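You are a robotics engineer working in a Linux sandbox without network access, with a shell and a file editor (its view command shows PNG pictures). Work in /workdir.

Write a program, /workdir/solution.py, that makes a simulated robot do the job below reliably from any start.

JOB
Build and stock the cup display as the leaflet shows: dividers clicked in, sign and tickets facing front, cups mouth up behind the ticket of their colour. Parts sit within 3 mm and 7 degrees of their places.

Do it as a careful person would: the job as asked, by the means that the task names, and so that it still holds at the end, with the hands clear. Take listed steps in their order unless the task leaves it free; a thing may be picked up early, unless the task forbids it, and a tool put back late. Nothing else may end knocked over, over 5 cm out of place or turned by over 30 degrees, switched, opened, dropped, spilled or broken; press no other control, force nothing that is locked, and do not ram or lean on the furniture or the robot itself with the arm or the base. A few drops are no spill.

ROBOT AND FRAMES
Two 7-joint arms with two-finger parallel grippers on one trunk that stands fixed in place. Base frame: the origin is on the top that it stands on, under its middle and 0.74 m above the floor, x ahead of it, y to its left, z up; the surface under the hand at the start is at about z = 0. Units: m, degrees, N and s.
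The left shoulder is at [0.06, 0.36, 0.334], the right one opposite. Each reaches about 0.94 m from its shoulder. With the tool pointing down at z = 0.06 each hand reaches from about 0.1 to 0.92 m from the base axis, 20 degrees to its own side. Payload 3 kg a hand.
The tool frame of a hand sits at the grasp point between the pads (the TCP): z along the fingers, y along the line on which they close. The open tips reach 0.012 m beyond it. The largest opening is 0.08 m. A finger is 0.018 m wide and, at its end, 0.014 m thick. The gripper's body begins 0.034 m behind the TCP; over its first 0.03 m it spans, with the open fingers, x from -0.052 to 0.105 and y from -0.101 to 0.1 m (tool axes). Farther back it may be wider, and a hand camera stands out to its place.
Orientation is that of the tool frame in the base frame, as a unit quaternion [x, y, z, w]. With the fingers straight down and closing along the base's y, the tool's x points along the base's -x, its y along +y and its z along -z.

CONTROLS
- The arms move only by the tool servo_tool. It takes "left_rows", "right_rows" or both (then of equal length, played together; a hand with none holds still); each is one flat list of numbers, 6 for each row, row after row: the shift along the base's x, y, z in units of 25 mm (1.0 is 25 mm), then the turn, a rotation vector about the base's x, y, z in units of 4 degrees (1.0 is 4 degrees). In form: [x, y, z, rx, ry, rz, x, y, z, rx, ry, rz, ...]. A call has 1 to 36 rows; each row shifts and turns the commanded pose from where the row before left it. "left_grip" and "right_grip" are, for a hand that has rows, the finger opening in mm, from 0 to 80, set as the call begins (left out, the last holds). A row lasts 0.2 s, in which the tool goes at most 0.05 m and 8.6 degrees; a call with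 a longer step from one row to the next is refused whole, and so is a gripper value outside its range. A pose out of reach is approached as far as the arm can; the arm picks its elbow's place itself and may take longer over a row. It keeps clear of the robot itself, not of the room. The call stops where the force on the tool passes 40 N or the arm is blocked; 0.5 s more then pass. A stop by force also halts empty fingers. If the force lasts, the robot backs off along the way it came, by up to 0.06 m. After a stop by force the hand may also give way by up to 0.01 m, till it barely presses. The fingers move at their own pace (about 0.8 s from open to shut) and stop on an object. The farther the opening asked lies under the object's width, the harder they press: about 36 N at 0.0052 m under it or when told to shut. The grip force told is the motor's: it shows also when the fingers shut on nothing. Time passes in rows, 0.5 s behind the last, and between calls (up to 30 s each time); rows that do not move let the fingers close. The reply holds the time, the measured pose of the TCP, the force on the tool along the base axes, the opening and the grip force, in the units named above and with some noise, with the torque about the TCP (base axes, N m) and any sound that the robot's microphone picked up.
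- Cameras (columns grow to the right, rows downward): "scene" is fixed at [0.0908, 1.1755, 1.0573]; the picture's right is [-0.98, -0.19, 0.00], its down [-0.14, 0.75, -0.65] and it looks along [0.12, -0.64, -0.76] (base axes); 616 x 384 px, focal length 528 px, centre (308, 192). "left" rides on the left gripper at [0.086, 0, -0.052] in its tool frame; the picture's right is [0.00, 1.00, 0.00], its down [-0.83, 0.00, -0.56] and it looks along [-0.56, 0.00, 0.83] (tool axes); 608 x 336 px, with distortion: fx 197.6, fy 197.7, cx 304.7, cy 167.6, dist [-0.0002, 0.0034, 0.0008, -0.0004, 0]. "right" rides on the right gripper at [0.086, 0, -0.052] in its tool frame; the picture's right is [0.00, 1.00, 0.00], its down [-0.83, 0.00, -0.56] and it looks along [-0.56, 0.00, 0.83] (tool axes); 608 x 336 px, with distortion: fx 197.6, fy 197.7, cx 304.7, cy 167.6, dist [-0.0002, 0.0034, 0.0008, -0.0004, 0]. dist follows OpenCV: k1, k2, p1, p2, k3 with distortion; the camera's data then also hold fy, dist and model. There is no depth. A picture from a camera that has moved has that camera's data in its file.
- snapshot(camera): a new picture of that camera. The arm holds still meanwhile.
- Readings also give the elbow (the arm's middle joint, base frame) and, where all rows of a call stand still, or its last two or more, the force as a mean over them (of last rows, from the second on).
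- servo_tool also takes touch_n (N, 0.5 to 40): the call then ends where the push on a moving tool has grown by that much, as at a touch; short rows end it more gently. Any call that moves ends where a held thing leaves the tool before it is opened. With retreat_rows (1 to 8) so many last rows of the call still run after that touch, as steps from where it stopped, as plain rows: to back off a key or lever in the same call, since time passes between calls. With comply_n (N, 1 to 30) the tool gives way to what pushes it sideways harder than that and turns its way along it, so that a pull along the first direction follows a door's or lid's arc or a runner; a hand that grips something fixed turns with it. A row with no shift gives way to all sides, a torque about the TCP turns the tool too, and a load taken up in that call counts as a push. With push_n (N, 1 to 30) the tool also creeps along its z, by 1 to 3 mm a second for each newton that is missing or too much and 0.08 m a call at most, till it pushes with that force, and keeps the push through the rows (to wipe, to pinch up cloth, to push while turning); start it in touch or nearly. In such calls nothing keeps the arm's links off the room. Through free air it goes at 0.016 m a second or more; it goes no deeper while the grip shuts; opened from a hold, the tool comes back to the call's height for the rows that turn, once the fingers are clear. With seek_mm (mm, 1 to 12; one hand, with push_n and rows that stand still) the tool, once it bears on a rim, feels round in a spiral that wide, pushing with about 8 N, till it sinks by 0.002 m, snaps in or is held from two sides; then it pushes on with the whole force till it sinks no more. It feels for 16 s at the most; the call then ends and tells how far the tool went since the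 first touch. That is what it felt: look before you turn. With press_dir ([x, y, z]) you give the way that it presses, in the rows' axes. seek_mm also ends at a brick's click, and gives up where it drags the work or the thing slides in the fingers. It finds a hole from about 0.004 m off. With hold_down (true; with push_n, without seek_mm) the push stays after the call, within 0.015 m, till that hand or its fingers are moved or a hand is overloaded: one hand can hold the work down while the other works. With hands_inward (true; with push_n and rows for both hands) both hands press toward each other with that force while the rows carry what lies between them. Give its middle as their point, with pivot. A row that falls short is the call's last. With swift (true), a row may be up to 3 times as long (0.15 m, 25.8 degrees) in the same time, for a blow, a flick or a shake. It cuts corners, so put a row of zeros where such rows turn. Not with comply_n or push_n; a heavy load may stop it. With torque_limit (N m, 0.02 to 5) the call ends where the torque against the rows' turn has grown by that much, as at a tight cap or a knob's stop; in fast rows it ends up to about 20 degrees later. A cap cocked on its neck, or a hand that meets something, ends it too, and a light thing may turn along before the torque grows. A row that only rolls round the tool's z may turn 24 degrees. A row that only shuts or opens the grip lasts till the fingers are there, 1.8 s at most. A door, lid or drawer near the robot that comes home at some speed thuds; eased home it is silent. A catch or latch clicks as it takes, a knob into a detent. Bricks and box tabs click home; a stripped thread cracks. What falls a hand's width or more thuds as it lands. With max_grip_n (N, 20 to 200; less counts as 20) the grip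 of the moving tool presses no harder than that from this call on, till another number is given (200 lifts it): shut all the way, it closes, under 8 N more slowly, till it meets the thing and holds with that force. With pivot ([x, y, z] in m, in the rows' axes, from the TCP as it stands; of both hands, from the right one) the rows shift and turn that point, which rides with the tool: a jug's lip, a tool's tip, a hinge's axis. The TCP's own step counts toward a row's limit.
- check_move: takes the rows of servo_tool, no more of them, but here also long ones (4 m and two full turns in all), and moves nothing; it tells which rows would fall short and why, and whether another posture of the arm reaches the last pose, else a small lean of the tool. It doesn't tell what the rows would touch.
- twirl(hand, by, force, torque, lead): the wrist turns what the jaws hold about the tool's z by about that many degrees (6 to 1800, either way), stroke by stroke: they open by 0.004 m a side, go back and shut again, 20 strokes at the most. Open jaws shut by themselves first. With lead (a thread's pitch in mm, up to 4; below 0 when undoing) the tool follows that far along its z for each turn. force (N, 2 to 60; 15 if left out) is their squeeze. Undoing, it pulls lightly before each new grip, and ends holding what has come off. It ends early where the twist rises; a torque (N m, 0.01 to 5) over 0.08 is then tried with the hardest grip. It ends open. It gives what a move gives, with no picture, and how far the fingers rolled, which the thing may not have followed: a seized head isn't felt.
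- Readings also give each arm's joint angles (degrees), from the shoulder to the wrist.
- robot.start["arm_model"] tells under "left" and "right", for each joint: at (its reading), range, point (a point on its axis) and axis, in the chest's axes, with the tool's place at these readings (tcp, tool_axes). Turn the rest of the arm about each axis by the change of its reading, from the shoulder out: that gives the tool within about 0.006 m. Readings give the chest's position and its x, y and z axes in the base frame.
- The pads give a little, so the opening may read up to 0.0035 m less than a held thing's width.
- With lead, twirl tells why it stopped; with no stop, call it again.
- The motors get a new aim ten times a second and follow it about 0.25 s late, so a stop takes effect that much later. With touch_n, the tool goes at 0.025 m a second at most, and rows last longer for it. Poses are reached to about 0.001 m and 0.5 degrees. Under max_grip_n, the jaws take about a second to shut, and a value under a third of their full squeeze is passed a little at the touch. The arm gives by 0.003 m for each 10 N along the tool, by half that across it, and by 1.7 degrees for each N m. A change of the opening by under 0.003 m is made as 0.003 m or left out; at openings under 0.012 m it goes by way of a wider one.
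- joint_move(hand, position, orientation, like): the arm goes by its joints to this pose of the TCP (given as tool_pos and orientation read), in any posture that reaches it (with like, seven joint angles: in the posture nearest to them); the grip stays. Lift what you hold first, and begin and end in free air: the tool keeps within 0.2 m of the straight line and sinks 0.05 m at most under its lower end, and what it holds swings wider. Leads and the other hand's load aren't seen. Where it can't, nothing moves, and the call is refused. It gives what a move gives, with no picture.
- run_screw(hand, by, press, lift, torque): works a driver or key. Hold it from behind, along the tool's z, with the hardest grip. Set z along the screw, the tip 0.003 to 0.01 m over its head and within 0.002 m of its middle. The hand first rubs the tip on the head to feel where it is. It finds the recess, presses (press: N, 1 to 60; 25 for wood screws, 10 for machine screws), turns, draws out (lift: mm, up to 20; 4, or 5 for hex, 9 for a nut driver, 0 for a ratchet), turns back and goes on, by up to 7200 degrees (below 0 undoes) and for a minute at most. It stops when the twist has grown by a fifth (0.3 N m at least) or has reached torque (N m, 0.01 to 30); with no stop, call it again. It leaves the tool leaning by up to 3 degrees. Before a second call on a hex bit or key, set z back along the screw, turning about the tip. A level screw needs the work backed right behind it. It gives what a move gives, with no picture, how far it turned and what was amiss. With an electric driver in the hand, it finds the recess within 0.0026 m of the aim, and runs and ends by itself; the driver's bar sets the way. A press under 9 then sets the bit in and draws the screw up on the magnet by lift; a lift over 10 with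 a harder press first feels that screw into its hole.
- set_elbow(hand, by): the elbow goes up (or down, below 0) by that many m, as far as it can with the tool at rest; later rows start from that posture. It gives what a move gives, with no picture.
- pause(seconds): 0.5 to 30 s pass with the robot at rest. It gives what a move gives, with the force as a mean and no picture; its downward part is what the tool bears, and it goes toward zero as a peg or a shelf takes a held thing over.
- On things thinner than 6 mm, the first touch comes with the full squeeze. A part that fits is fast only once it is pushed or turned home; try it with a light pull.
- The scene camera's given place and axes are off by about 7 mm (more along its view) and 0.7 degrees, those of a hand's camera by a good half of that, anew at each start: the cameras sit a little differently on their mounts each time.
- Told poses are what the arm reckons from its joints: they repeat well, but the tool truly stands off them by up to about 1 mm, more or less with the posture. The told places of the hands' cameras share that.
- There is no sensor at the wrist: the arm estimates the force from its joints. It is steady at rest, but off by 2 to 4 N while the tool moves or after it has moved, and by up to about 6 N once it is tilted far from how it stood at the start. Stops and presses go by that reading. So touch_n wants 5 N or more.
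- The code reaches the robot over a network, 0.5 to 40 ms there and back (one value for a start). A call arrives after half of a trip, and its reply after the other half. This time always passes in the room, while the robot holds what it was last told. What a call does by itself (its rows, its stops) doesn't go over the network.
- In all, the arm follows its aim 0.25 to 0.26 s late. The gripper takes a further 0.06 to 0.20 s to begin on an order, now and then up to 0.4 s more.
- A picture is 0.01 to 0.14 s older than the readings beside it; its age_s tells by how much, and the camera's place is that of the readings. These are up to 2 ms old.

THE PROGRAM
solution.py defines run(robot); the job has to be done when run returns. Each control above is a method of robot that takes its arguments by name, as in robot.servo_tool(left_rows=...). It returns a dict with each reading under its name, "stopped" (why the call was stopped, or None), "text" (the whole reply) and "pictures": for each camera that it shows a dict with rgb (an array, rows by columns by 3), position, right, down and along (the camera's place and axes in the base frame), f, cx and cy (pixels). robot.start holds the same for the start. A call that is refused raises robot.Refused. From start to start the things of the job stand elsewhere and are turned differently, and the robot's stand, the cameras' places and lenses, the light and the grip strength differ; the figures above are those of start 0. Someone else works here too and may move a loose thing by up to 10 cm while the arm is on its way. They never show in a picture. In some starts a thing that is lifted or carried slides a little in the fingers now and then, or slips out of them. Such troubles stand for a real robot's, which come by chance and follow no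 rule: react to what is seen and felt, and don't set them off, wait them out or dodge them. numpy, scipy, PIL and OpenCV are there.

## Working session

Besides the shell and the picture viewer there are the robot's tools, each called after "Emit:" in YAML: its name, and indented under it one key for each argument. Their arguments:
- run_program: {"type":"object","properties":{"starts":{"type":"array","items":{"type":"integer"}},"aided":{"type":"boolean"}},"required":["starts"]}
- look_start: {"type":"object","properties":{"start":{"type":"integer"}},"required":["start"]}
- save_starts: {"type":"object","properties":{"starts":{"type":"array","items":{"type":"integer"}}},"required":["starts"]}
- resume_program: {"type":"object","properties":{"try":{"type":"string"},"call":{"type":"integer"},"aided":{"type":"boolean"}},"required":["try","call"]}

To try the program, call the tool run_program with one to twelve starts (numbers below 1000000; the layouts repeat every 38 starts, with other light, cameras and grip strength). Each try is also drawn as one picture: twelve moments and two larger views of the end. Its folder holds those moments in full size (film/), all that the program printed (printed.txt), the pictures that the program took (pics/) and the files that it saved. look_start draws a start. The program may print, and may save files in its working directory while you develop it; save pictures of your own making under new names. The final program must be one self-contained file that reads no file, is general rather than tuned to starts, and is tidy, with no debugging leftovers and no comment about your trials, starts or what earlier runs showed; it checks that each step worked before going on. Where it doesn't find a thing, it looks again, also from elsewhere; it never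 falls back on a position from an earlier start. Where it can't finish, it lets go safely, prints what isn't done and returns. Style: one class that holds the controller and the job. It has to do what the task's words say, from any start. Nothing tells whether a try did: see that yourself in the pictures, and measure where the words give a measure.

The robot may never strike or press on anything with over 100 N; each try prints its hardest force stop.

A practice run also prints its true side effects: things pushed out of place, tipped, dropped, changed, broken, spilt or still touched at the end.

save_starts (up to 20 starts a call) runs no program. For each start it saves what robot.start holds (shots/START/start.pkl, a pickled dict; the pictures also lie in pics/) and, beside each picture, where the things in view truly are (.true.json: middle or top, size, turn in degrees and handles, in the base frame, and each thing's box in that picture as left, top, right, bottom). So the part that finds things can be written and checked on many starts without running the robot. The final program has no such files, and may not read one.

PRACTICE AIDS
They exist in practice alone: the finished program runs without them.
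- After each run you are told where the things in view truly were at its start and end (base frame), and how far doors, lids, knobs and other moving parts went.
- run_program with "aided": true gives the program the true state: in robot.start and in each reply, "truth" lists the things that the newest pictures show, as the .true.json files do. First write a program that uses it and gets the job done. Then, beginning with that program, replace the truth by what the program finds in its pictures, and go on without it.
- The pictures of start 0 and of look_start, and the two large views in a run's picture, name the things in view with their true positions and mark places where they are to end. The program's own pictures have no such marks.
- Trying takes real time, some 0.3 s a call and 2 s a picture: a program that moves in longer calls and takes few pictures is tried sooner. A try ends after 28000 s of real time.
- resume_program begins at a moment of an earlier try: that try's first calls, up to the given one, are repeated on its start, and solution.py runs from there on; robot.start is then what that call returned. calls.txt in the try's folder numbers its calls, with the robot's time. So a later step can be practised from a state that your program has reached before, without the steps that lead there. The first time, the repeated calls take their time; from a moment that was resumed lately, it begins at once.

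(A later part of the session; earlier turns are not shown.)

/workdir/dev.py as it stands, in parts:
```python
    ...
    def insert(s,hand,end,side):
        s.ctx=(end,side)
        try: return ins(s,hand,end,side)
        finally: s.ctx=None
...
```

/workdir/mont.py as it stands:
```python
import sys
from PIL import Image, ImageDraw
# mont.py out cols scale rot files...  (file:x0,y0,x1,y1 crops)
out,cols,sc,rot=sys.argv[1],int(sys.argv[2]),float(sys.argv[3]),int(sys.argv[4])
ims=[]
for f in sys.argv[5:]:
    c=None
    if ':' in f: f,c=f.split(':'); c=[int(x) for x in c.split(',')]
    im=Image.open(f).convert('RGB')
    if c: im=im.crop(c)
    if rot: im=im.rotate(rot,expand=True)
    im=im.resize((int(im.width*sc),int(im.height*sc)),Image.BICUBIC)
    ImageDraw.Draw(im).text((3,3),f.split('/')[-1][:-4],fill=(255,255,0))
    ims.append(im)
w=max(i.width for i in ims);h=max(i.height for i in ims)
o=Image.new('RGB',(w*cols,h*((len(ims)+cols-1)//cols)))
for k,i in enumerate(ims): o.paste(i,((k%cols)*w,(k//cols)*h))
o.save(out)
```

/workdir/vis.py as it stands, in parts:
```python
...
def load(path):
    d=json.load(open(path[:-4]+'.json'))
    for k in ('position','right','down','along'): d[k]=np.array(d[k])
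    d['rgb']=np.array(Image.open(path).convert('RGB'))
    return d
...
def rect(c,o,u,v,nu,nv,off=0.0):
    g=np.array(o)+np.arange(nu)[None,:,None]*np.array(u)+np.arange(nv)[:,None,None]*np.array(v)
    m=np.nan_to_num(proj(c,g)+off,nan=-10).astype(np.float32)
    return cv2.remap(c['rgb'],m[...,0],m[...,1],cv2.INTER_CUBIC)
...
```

Emit:
run_program:
  starts: [1,2,3,7,8,11]
  aided: true

```text
start 1: the program ran to its end; ended at 45 s after 32 calls; force stops 0; side effects: none; picture: runs/029_start1/film.png
truly, at the start (base frame, m): front stop middle [0.159, 0.107, 0.03], turned -58.0 degrees; red price ticket middle [0.155, 0.024, 0.023], turned -58.0 degrees; small red cup middle [0.35, 0.06, 0.03], turned -90.0 degrees; small red cup middle [0.554, 0.011, 0.03], turned -121.0 degrees; front stop middle [0.196, 0.05, 0.03], turned -58.0 degrees; yellow price ticket middle [0.191, -0.034, 0.023], turned -58.0 degrees; small yellow cup middle [0.317, -0.059, 0.03], turned -81.0 degrees; small yellow cup middle [0.448, 0.215, 0.03], turned -93.0 degrees; front stop middle [0.232, -0.008, 0.03], turned -58.0 degrees; green price ticket middle [0.119, 0.081, 0.023], turned -58.0 degrees; small green cup middle [0.35, 0.148, 0.03], turned -40.0 degrees; small green cup middle [0.512, 0.117, 0.03], turned -55.0 degrees; header sign middle [0.429, 0.627, 0.08], turned -78.0 degrees; lane divider middle [0.221, 0.487, 0.023], turned -90.0 degrees; lane divider middle [0.288, 0.541, 0.023], turned -89.0 degrees; lane divider middle [0.266, 0.6, 0.004], turned 86.0 degrees
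truly, at the end (base frame, m): front stop middle [0.159, 0.107, 0.03], turned -58.0 degrees; red price ticket middle [0.155, 0.024, 0.023], turned -58.0 degrees; small red cup middle [0.35, 0.06, 0.03], turned -90.0 degrees; small red cup middle [0.554, 0.011, 0.03], turned -121.0 degrees; front stop middle [0.196, 0.05, 0.03], turned -58.0 degrees; yellow price ticket middle [0.191, -0.034, 0.023], turned -58.0 degrees; small yellow cup middle [0.317, -0.059, 0.03], turned -81.0 degrees; small yellow cup middle [0.448, 0.215, 0.03], turned -93.0 degrees; front stop middle [0.232, -0.008, 0.03], turned -58.0 degrees; green price ticket middle [0.119, 0.081, 0.023], turned -58.0 degrees; small green cup middle [0.35, 0.148, 0.03], turned -40.0 degrees; small green cup middle [0.512, 0.117, 0.03], turned -55.0 degrees; header sign middle [0.429, 0.627, 0.08], turned -78.0 degrees; lane divider middle [0.221, 0.487, 0.023], turned -90.0 degrees; lane divider middle [0.288, 0.541, 0.023], turned -89.0 degrees; lane divider middle [0.266, 0.6, 0.004], turned 86.0 degrees

start 2: the program ran to its end; ended at 46 s after 33 calls; force stops 0; side effects: none; picture: runs/029_start2/film.png
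truly, at the start (base frame, m): front stop middle [0.179, 0.136, 0.03], turned -96.0 degrees; red price ticket middle [0.124, 0.073, 0.023], turned -96.0 degrees; small red cup middle [0.336, 0.057, 0.03], turned -87.0 degrees; small red cup middle [0.562, 0.087, 0.03], turned -109.0 degrees; front stop middle [0.172, 0.068, 0.03], turned -96.0 degrees; yellow price ticket middle [0.117, 0.006, 0.023], turned -96.0 degrees; small yellow cup middle [0.33, -0.044, 0.03], turned -94.0 degrees; small yellow cup middle [0.453, 0.155, 0.03], turned -87.0 degrees; front stop middle [0.165, 0.001, 0.03], turned -96.0 degrees; green price ticket middle [0.132, 0.141, 0.023], turned -96.0 degrees; small green cup middle [0.318, 0.145, 0.03], turned -37.0 degrees; small green cup middle [0.46, 0.019, 0.03], turned -76.0 degrees; header sign middle [0.434, 0.598, 0.08], turned -97.0 degrees; lane divider middle [0.192, 0.504, 0.023], turned -72.0 degrees; lane divider middle [0.307, 0.571, 0.023], turned -87.0 degrees; lane divider middle [0.302, 0.617, 0.023], turned -98.0 degrees
truly, at the end (base frame, m): front stop middle [0.179, 0.136, 0.03], turned -96.0 degrees; red price ticket middle [0.124, 0.073, 0.023], turned -96.0 degrees; small red cup middle [0.336, 0.057, 0.03], turned -87.0 degrees; small red cup middle [0.562, 0.087, 0.03], turned -109.0 degrees; front stop middle [0.172, 0.068, 0.03], turned -96.0 degrees; yellow price ticket middle [0.117, 0.006, 0.023], turned -96.0 degrees; small yellow cup middle [0.33, -0.044, 0.03], turned -94.0 degrees; small yellow cup middle [0.453, 0.155, 0.03], turned -87.0 degrees; front stop middle [0.165, 0.001, 0.03], turned -96.0 degrees; green price ticket middle [0.132, 0.141, 0.023], turned -96.0 degrees; small green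 cup middle [0.318, 0.145, 0.03], turned -37.0 degrees; small green cup middle [0.46, 0.019, 0.03], turned -76.0 degrees; header sign middle [0.434, 0.598, 0.08], turned -97.0 degrees; lane divider middle [0.192, 0.504, 0.023], turned -72.0 degrees; lane divider middle [0.307, 0.571, 0.023], turned -87.0 degrees; lane divider middle [0.302, 0.617, 0.023], turned -98.0 degrees

start 3: the program ran to its end; ended at 54 s after 39 calls; force stops 0; side effects: none; picture: runs/029_start3/film.png
truly, at the start (base frame, m): front stop middle [0.215, -0.101, 0.03], turned -127.0 degrees; red price ticket middle [0.136, -0.127, 0.023], turned -127.0 degrees; small red cup middle [0.35, -0.14, 0.03], turned -90.0 degrees; small red cup middle [0.521, -0.243, 0.03], turned -93.0 degrees; front stop middle [0.174, -0.156, 0.03], turned -127.0 degrees; yellow price ticket middle [0.095, -0.182, 0.023], turned -127.0 degrees; small yellow cup middle [0.302, -0.263, 0.03], turned -83.0 degrees; small yellow cup middle [0.452, -0.024, 0.03], turned -112.0 degrees; front stop middle [0.134, -0.211, 0.03], turned -127.0 degrees; green price ticket middle [0.176, -0.073, 0.023], turned -127.0 degrees; small green cup middle [0.348, -0.052, 0.03], turned -43.0 degrees; small green cup middle [0.446, -0.13, 0.03], turned -92.0 degrees; header sign middle [0.454, 0.43, 0.08], turned -74.0 degrees; lane divider middle [0.262, 0.294, 0.004], turned -88.0 degrees; lane divider middle [0.275, 0.359, 0.023], turned -90.0 degrees; lane divider middle [0.298, 0.389, 0.023], turned -92.0 degrees
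truly, at the end (base frame, m): front stop middle [0.215, -0.101, 0.03], turned -127.0 degrees; red price ticket middle [0.136, -0.127, 0.023], turned -127.0 degrees; small red cup middle [0.35, -0.14, 0.03], turned -90.0 degrees; small red cup middle [0.521, -0.243, 0.03], turned -93.0 degrees; front stop middle [0.174, -0.156, 0.03], turned -127.0 degrees; yellow price ticket middle [0.095, -0.182, 0.023], turned -127.0 degrees; small yellow cup middle [0.302, -0.263, 0.03], turned -83.0 degrees; small yellow cup middle [0.452, -0.024, 0.03], turned -112.0 degrees; front stop middle [0.134, -0.211, 0.03], turned -127.0 degrees; green price ticket middle [0.176, -0.073, 0.023], turned -127.0 degrees; small green cup middle [0.348, -0.052, 0.03], turned -43.0 degrees; small green cup middle [0.446, -0.13, 0.03], turned -92.0 degrees; header sign middle [0.454, 0.43, 0.08], turned -74.0 degrees; lane divider middle [0.262, 0.294, 0.004], turned -88.0 degrees; lane divider middle [0.275, 0.359, 0.023], turned -90.0 degrees; lane divider middle [0.298, 0.389, 0.023], turned -92.0 degrees

start 7: the program ran to its end; ended at 52 s after 36 calls; force stops 0; side effects: none; picture: runs/029_start7/film.png
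truly, at the start (base frame, m): front stop middle [0.248, -0.174, 0.03], turned -102.0 degrees; red price ticket middle [0.187, -0.23, 0.023], turned -102.0 degrees; small red cup middle [0.325, -0.231, 0.03], turned -77.0 degrees; small red cup middle [0.544, -0.242, 0.03], turned -82.0 degrees; front stop middle [0.234, -0.24, 0.03], turned -102.0 degrees; small yellow cup middle [0.434, -0.336, 0.03], turned -41.0 degrees; small yellow cup middle [0.478, -0.124, 0.03], turned 60.0 degrees; front stop middle [0.219, -0.307, 0.03], turned -102.0 degrees; green price ticket middle [0.201, -0.164, 0.023], turned -102.0 degrees; small green cup middle [0.36, -0.136, 0.03], turned 93.0 degrees; small green cup middle [0.44, -0.242, 0.03], turned -88.0 degrees; header sign middle [0.466, 0.223, 0.08], turned -98.0 degrees; lane divider middle [0.221, 0.195, 0.023], turned -78.0 degrees; lane divider middle [0.306, 0.262, 0.023], turned -95.0 degrees; lane divider middle [0.246, 0.316, 0.023], turned -86.0 degrees; lane divider middle [0.228, 0.375, 0.023], turned -97.0 degrees
truly, at the end (base frame, m): front stop middle [0.248, -0.174, 0.03], turned -102.0 degrees; red price ticket middle [0.187, -0.23, 0.023], turned -102.0 degrees; small red cup middle [0.325, -0.231, 0.03], turned -77.0 degrees; small red cup middle [0.544, -0.242, 0.03], turned -82.0 degrees; front stop middle [0.234, -0.24, 0.03], turned -102.0 degrees; yellow price ticket middle [0.172, -0.297, 0.023], turned -102.0 degrees; small yellow cup middle [0.434, -0.336, 0.03], turned -41.0 degrees; small yellow cup middle [0.478, -0.124, 0.03], turned 60.0 degrees; front stop middle [0.219, -0.307, 0.03], turned -102.0 degrees; green price ticket middle [0.201, -0.164, 0.023], turned -102.0 degrees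; small green cup middle [0.36, -0.136, 0.03], turned 93.0 degrees; small green cup middle [0.44, -0.242, 0.03], turned -88.0 degrees; header sign middle [0.466, 0.223, 0.08], turned -98.0 degrees; lane divider middle [0.221, 0.195, 0.023], turned -78.0 degrees; lane divider middle [0.306, 0.262, 0.023], turned -95.0 degrees; lane divider middle [0.246, 0.316, 0.023], turned -86.0 degrees

start 8: the program ran to its end; ended at 33 s after 27 calls; force stops 0; side effects: none; picture: runs/029_start8/film.png
truly, at the start (base frame, m): front stop middle [0.217, 0.197, 0.03], turned -123.0 degrees; red price ticket middle [0.139, 0.166, 0.023], turned -123.0 degrees; small red cup middle [0.346, 0.159, 0.03], turned -96.0 degrees; small red cup middle [0.476, 0.038, 0.03], turned -104.0 degrees; front stop middle [0.18, 0.14, 0.03], turned -123.0 degrees; yellow price ticket middle [0.103, 0.109, 0.023], turned -123.0 degrees; small yellow cup middle [0.306, 0.017, 0.03], turned -80.0 degrees; small yellow cup middle [0.456, 0.317, 0.03], turned 110.0 degrees; front stop middle [0.143, 0.083, 0.03], turned -123.0 degrees; green price ticket middle [0.176, 0.223, 0.023], turned -123.0 degrees; small green cup middle [0.35, 0.248, 0.03], turned -40.0 degrees; small green cup middle [0.486, 0.188, 0.03], turned -77.0 degrees; header sign middle [0.418, 0.728, 0.08], turned -78.0 degrees; lane divider middle [0.175, 0.609, 0.023], turned -73.0 degrees; lane divider middle [0.207, 0.661, 0.023], turned -88.0 degrees; lane divider middle [0.229, 0.711, 0.023], turned -103.0 degrees
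truly, at the end (base frame, m): front stop middle [0.217, 0.197, 0.03], turned -123.0 degrees; red price ticket middle [0.139, 0.166, 0.023], turned -123.0 degrees; small red cup middle [0.346, 0.159, 0.03], turned -96.0 degrees; small red cup middle [0.476, 0.038, 0.03], turned -104.0 degrees; front stop middle [0.18, 0.14, 0.03], turned -123.0 degrees; yellow price ticket middle [0.103, 0.109, 0.023], turned -123.0 degrees; small yellow cup middle [0.306, 0.017, 0.03], turned -80.0 degrees; small yellow cup middle [0.456, 0.317, 0.03], turned 110.0 degrees; front stop middle [0.143, 0.083, 0.03], turned -123.0 degrees; green price ticket middle [0.176, 0.223, 0.023], turned -123.0 degrees; small green cup middle [0.35, 0.248, 0.03], turned -40.0 degrees; small green cup middle [0.486, 0.188, 0.03], turned -77.0 degrees; header sign middle [0.418, 0.728, 0.08], turned -78.0 degrees; lane divider middle [0.175, 0.609, 0.023], turned -73.0 degrees; lane divider middle [0.207, 0.661, 0.023], turned -88.0 degrees; lane divider middle [0.229, 0.711, 0.023], turned -103.0 degrees

start 11: the program ran to its end; ended at 50 s after 37 calls; force stops 0; side effects: none; picture: runs/029_start11/film.png
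truly, at the start (base frame, m): front stop middle [0.142, 0.156, 0.03], turned -95.0 degrees; red price ticket middle [0.088, 0.093, 0.023], turned -95.0 degrees; small red cup middle [0.249, 0.038, 0.03], turned -74.0 degrees; small red cup middle [0.558, -0.095, 0.03], turned -89.0 degrees; front stop middle [0.136, 0.089, 0.03], turned -95.0 degrees; small yellow cup middle [0.217, -0.167, 0.03], turned -37.0 degrees; small yellow cup middle [0.453, 0.07, 0.03], turned -86.0 degrees; front stop middle [0.13, 0.021, 0.03], turned -95.0 degrees; green price ticket middle [0.094, 0.161, 0.023], turned -95.0 degrees; small green cup middle [0.348, 0.016, 0.03], turned -37.0 degrees; small green cup middle [0.432, -0.096, 0.03], turned -82.0 degrees; header sign middle [0.482, 0.486, 0.08], turned -83.0 degrees; lane divider middle [0.276, 0.41, 0.023], turned -85.0 degrees; lane divider middle [0.152, 0.469, 0.023], turned -89.0 degrees; lane divider middle [0.313, 0.482, 0.023], turned -74.0 degrees; lane divider middle [0.25, 0.584, 0.023], turned -110.0 degrees
truly, at the end (base frame, m): front stop middle [0.142, 0.156, 0.03], turned -95.0 degrees; red price ticket middle [0.088, 0.093, 0.023], turned -95.0 degrees; small red cup middle [0.249, 0.038, 0.03], turned -74.0 degrees; small red cup middle [0.558, -0.095, 0.03], turned -89.0 degrees; front stop middle [0.136, 0.089, 0.03], turned -95.0 degrees; small yellow cup middle [0.217, -0.167, 0.03], turned -37.0 degrees; small yellow cup middle [0.453, 0.07, 0.03], turned -86.0 degrees; front stop middle [0.13, 0.021, 0.03], turned -95.0 degrees; green price ticket middle [0.094, 0.161, 0.023], turned -95.0 degrees; small green cup middle [0.348, 0.016, 0.03], turned -37.0 degrees; small green cup middle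 [0.432, -0.096, 0.03], turned -82.0 degrees; header sign middle [0.482, 0.486, 0.08], turned -83.0 degrees; lane divider middle [0.276, 0.41, 0.023], turned -85.0 degrees; lane divider middle [0.152, 0.469, 0.023], turned -89.0 degrees; lane divider middle [0.313, 0.482, 0.023], turned -74.0 degrees; lane divider middle [0.25, 0.584, 0.023], turned -110.0 degrees
```

```bash
cd /workdir; for d in runs/029* runs/03*; do echo $d; cat $d/log.txt; done
```

```text
runs/029_start1
unreachable left cal [302.  305.1 211.9]
unreachable left cal [302.  354.9 211.9]
unreachable right front [283.  330.  281.7]
end 44.6 45 07:42:14
runs/029_start11
end 50.4 45 07:42:34
runs/029_start2
unreachable left cal [302.  305.1 211.9]
unreachable left cal [302.  354.9 211.9]
unreachable right front [283.  330.  281.7]
end 46.0 47 07:42:14
runs/029_start3
end 53.6 49 07:42:36
runs/029_start7
end 51.8 51 07:42:24
runs/029_start8
unreachable left cal [302.  454.9 211.9]
unreachable right cal [302.  405.1 211.9]
unreachable right cal [277.1 430.  211.9]
unreachable right cal [302.  454.9 211.9]
unreachable right front [283.  430.  281.7]
end 33.0 36 07:42:04
runs/03*cat: 'runs/03*/log.txt': No such file or directory
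```

```bash
cd /workdir && cat > data.py <<'E'
import sys,json,glob,os; sys.path.insert(0,'/workdir')
import numpy as np
from PIL import Image
def pictures(run):
    out=[]
    for f in sorted(glob.glob(f'/workdir/runs/{run}/pics/*.png')):
        n=os.path.basename(f)
        if n.startswith('000') or 'scene' in n: continue
        d=json.load(open(f[:-4]+'.json')); d['rgb']=np.array(Image.open(f).convert('RGB')); d['name']=n
        out.append((n[4:-4],d))
    return out
def survey(run):
    return json.load(open(f'/workdir/runs/{run}/survey.json'))
RUNS=[os.path.basename(os.path.dirname(f)) for f in sorted(glob.glob('/workdir/runs/*/survey.json'))]
E
cat > tmp/o1.py <<'E'
import sys; sys.path.insert(0,'/workdir')
from data import *; import vis, cv2
run='029_start3'; P=pictures(run); y=survey(run)['y']; rows=[]
for h,d in P:
    for k in ('position','right','down','along'): d[k]=np.array(d[k])
for z in (.046,.06):
    O=np.array([vis.rect(d,(.72,y+.5,z),(0,-.001,0),(-.001,0,0),1100,660) for h,d in P if h=='right']).astype(float)
    O[O.sum(-1)==0]=np.nan
    rows.append(np.nan_to_num(np.nanmedian(O,0))[100:])
Image.fromarray(np.clip(np.vstack(rows)*1.4,0,255).astype(np.uint8)).save('/workdir/tmp/m.png')
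E
python3 -W ignore tmp/o1.py;  python3 mont.py tmp/m2.png 3 0.75 180 $(ls runs/029_start3/pics/0*_{left,right}.png | sort | tail -n +3)
```

```text
(no output)
```

View /workdir/tmp/m.png

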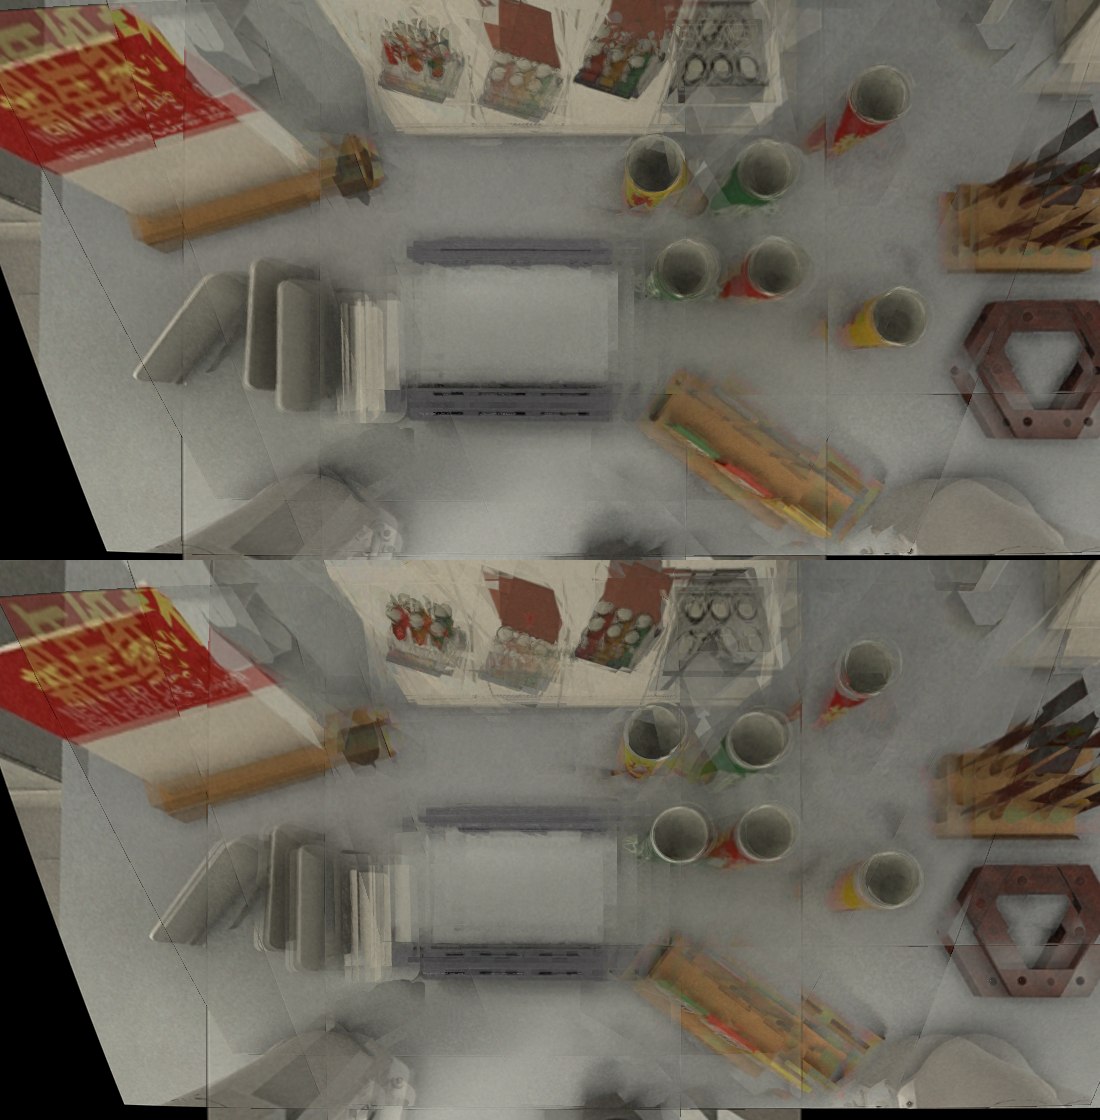

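View /workdir/tmp/m2.png

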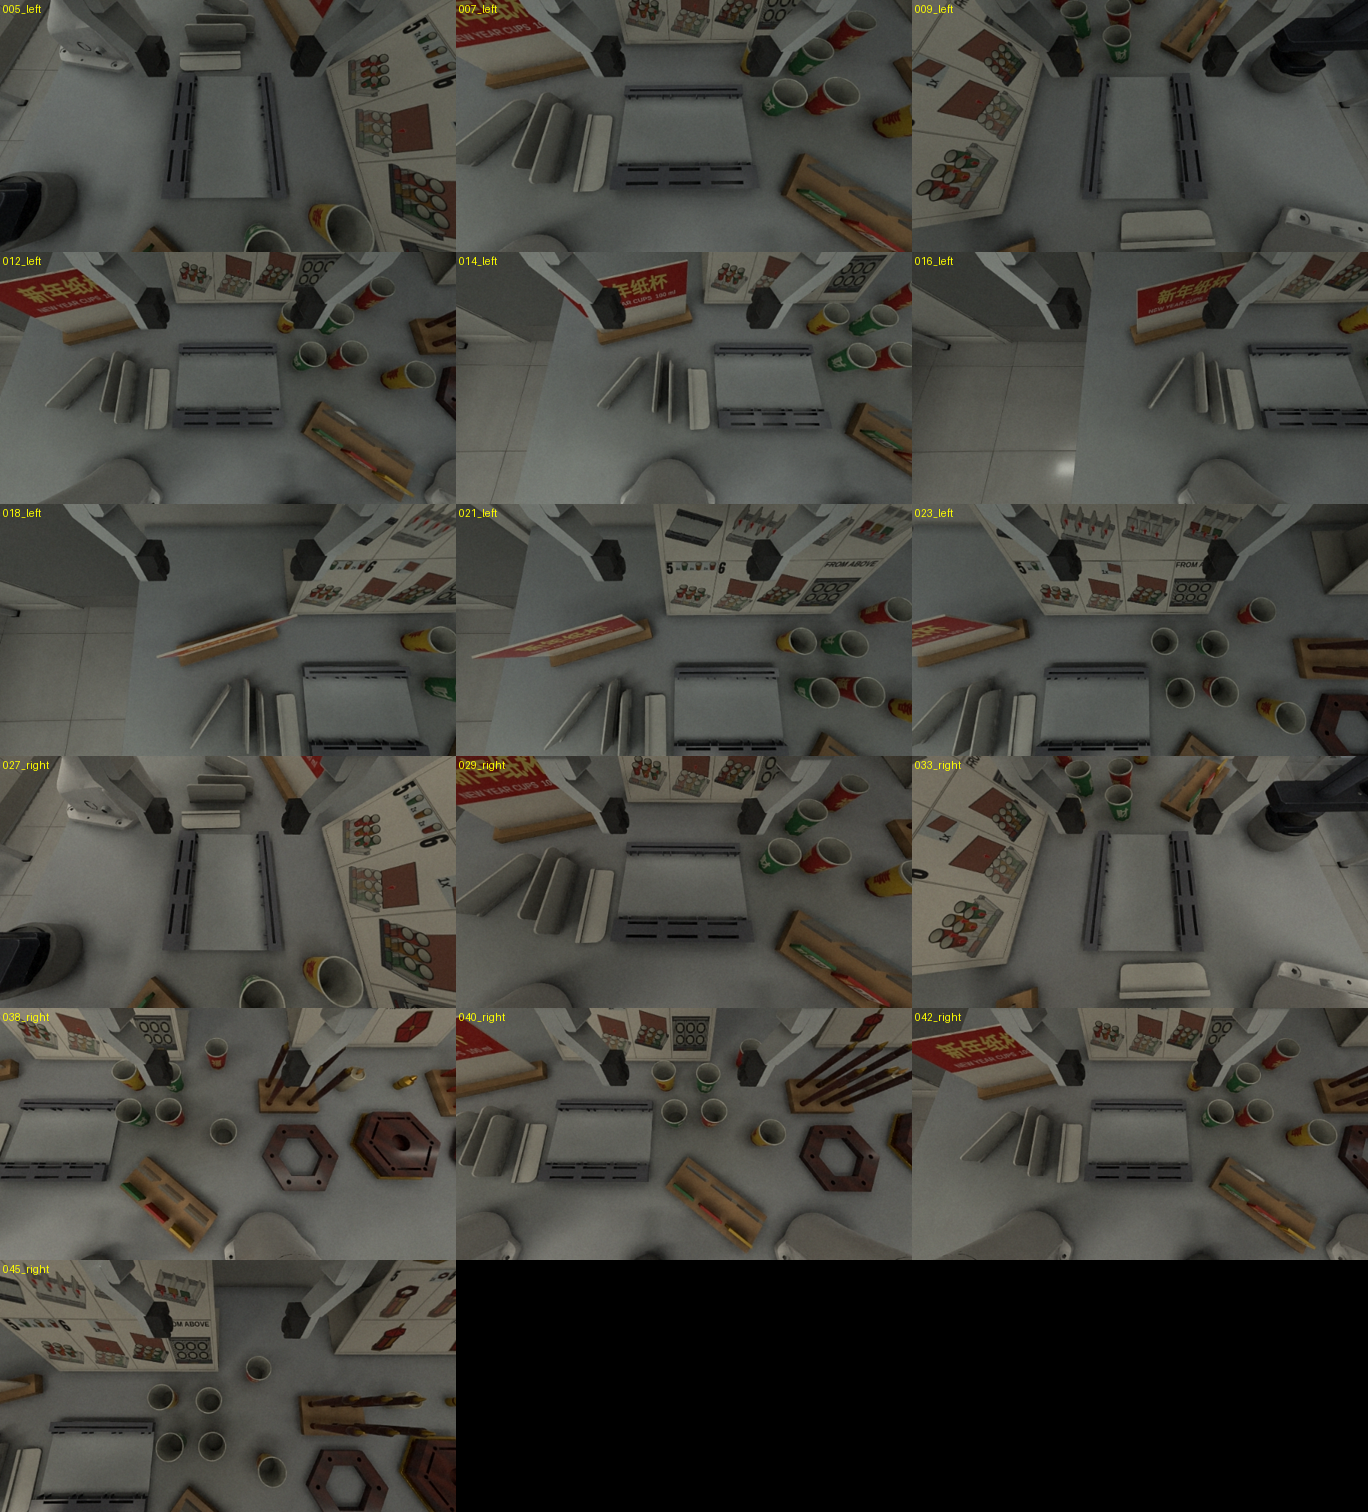

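```bash
cd /workdir && ls runs/026_start6/pics/*.png | xargs -n1 basename | tr '\n' ' '; F=($(ls runs/026_start6/pics/[0-9]*_{left,right}.png | sort | tail -n +6)); python3 mont.py tmp/m.png 3 0.75 180 ${F[@]:0:15}
```

```text
000_left.png 000_right.png 000_scene.png 005_left.png 008_right.png 011_right.png 016_left.png 026_left.png 042_left.png 050_right.png 060_right.png 077_right.png 081_right.png 104_left.png 118_left.png 122_left.png 134_left.png 144_left.png 156_left.png 159_left.png 170_left.png 174_right.png 176_right.png 182_left.png 195_left.png 206_left.png 210_left.png 220_left.png 231_left.png 235_left.png 263_left.png 274_left.png 278_left.png 292_left.png 303_left.png 307_left.png 318_left.png 330_left.png 333_left.png 352_left.png 355_right.png 357_right.png 363_left.png 382_left.png 385_right.png 387_right.png 392_left.png 411_left.png 414_right.png 416_right.png 421_left.png 434_left.png 442_left.png 453_left.png 
```

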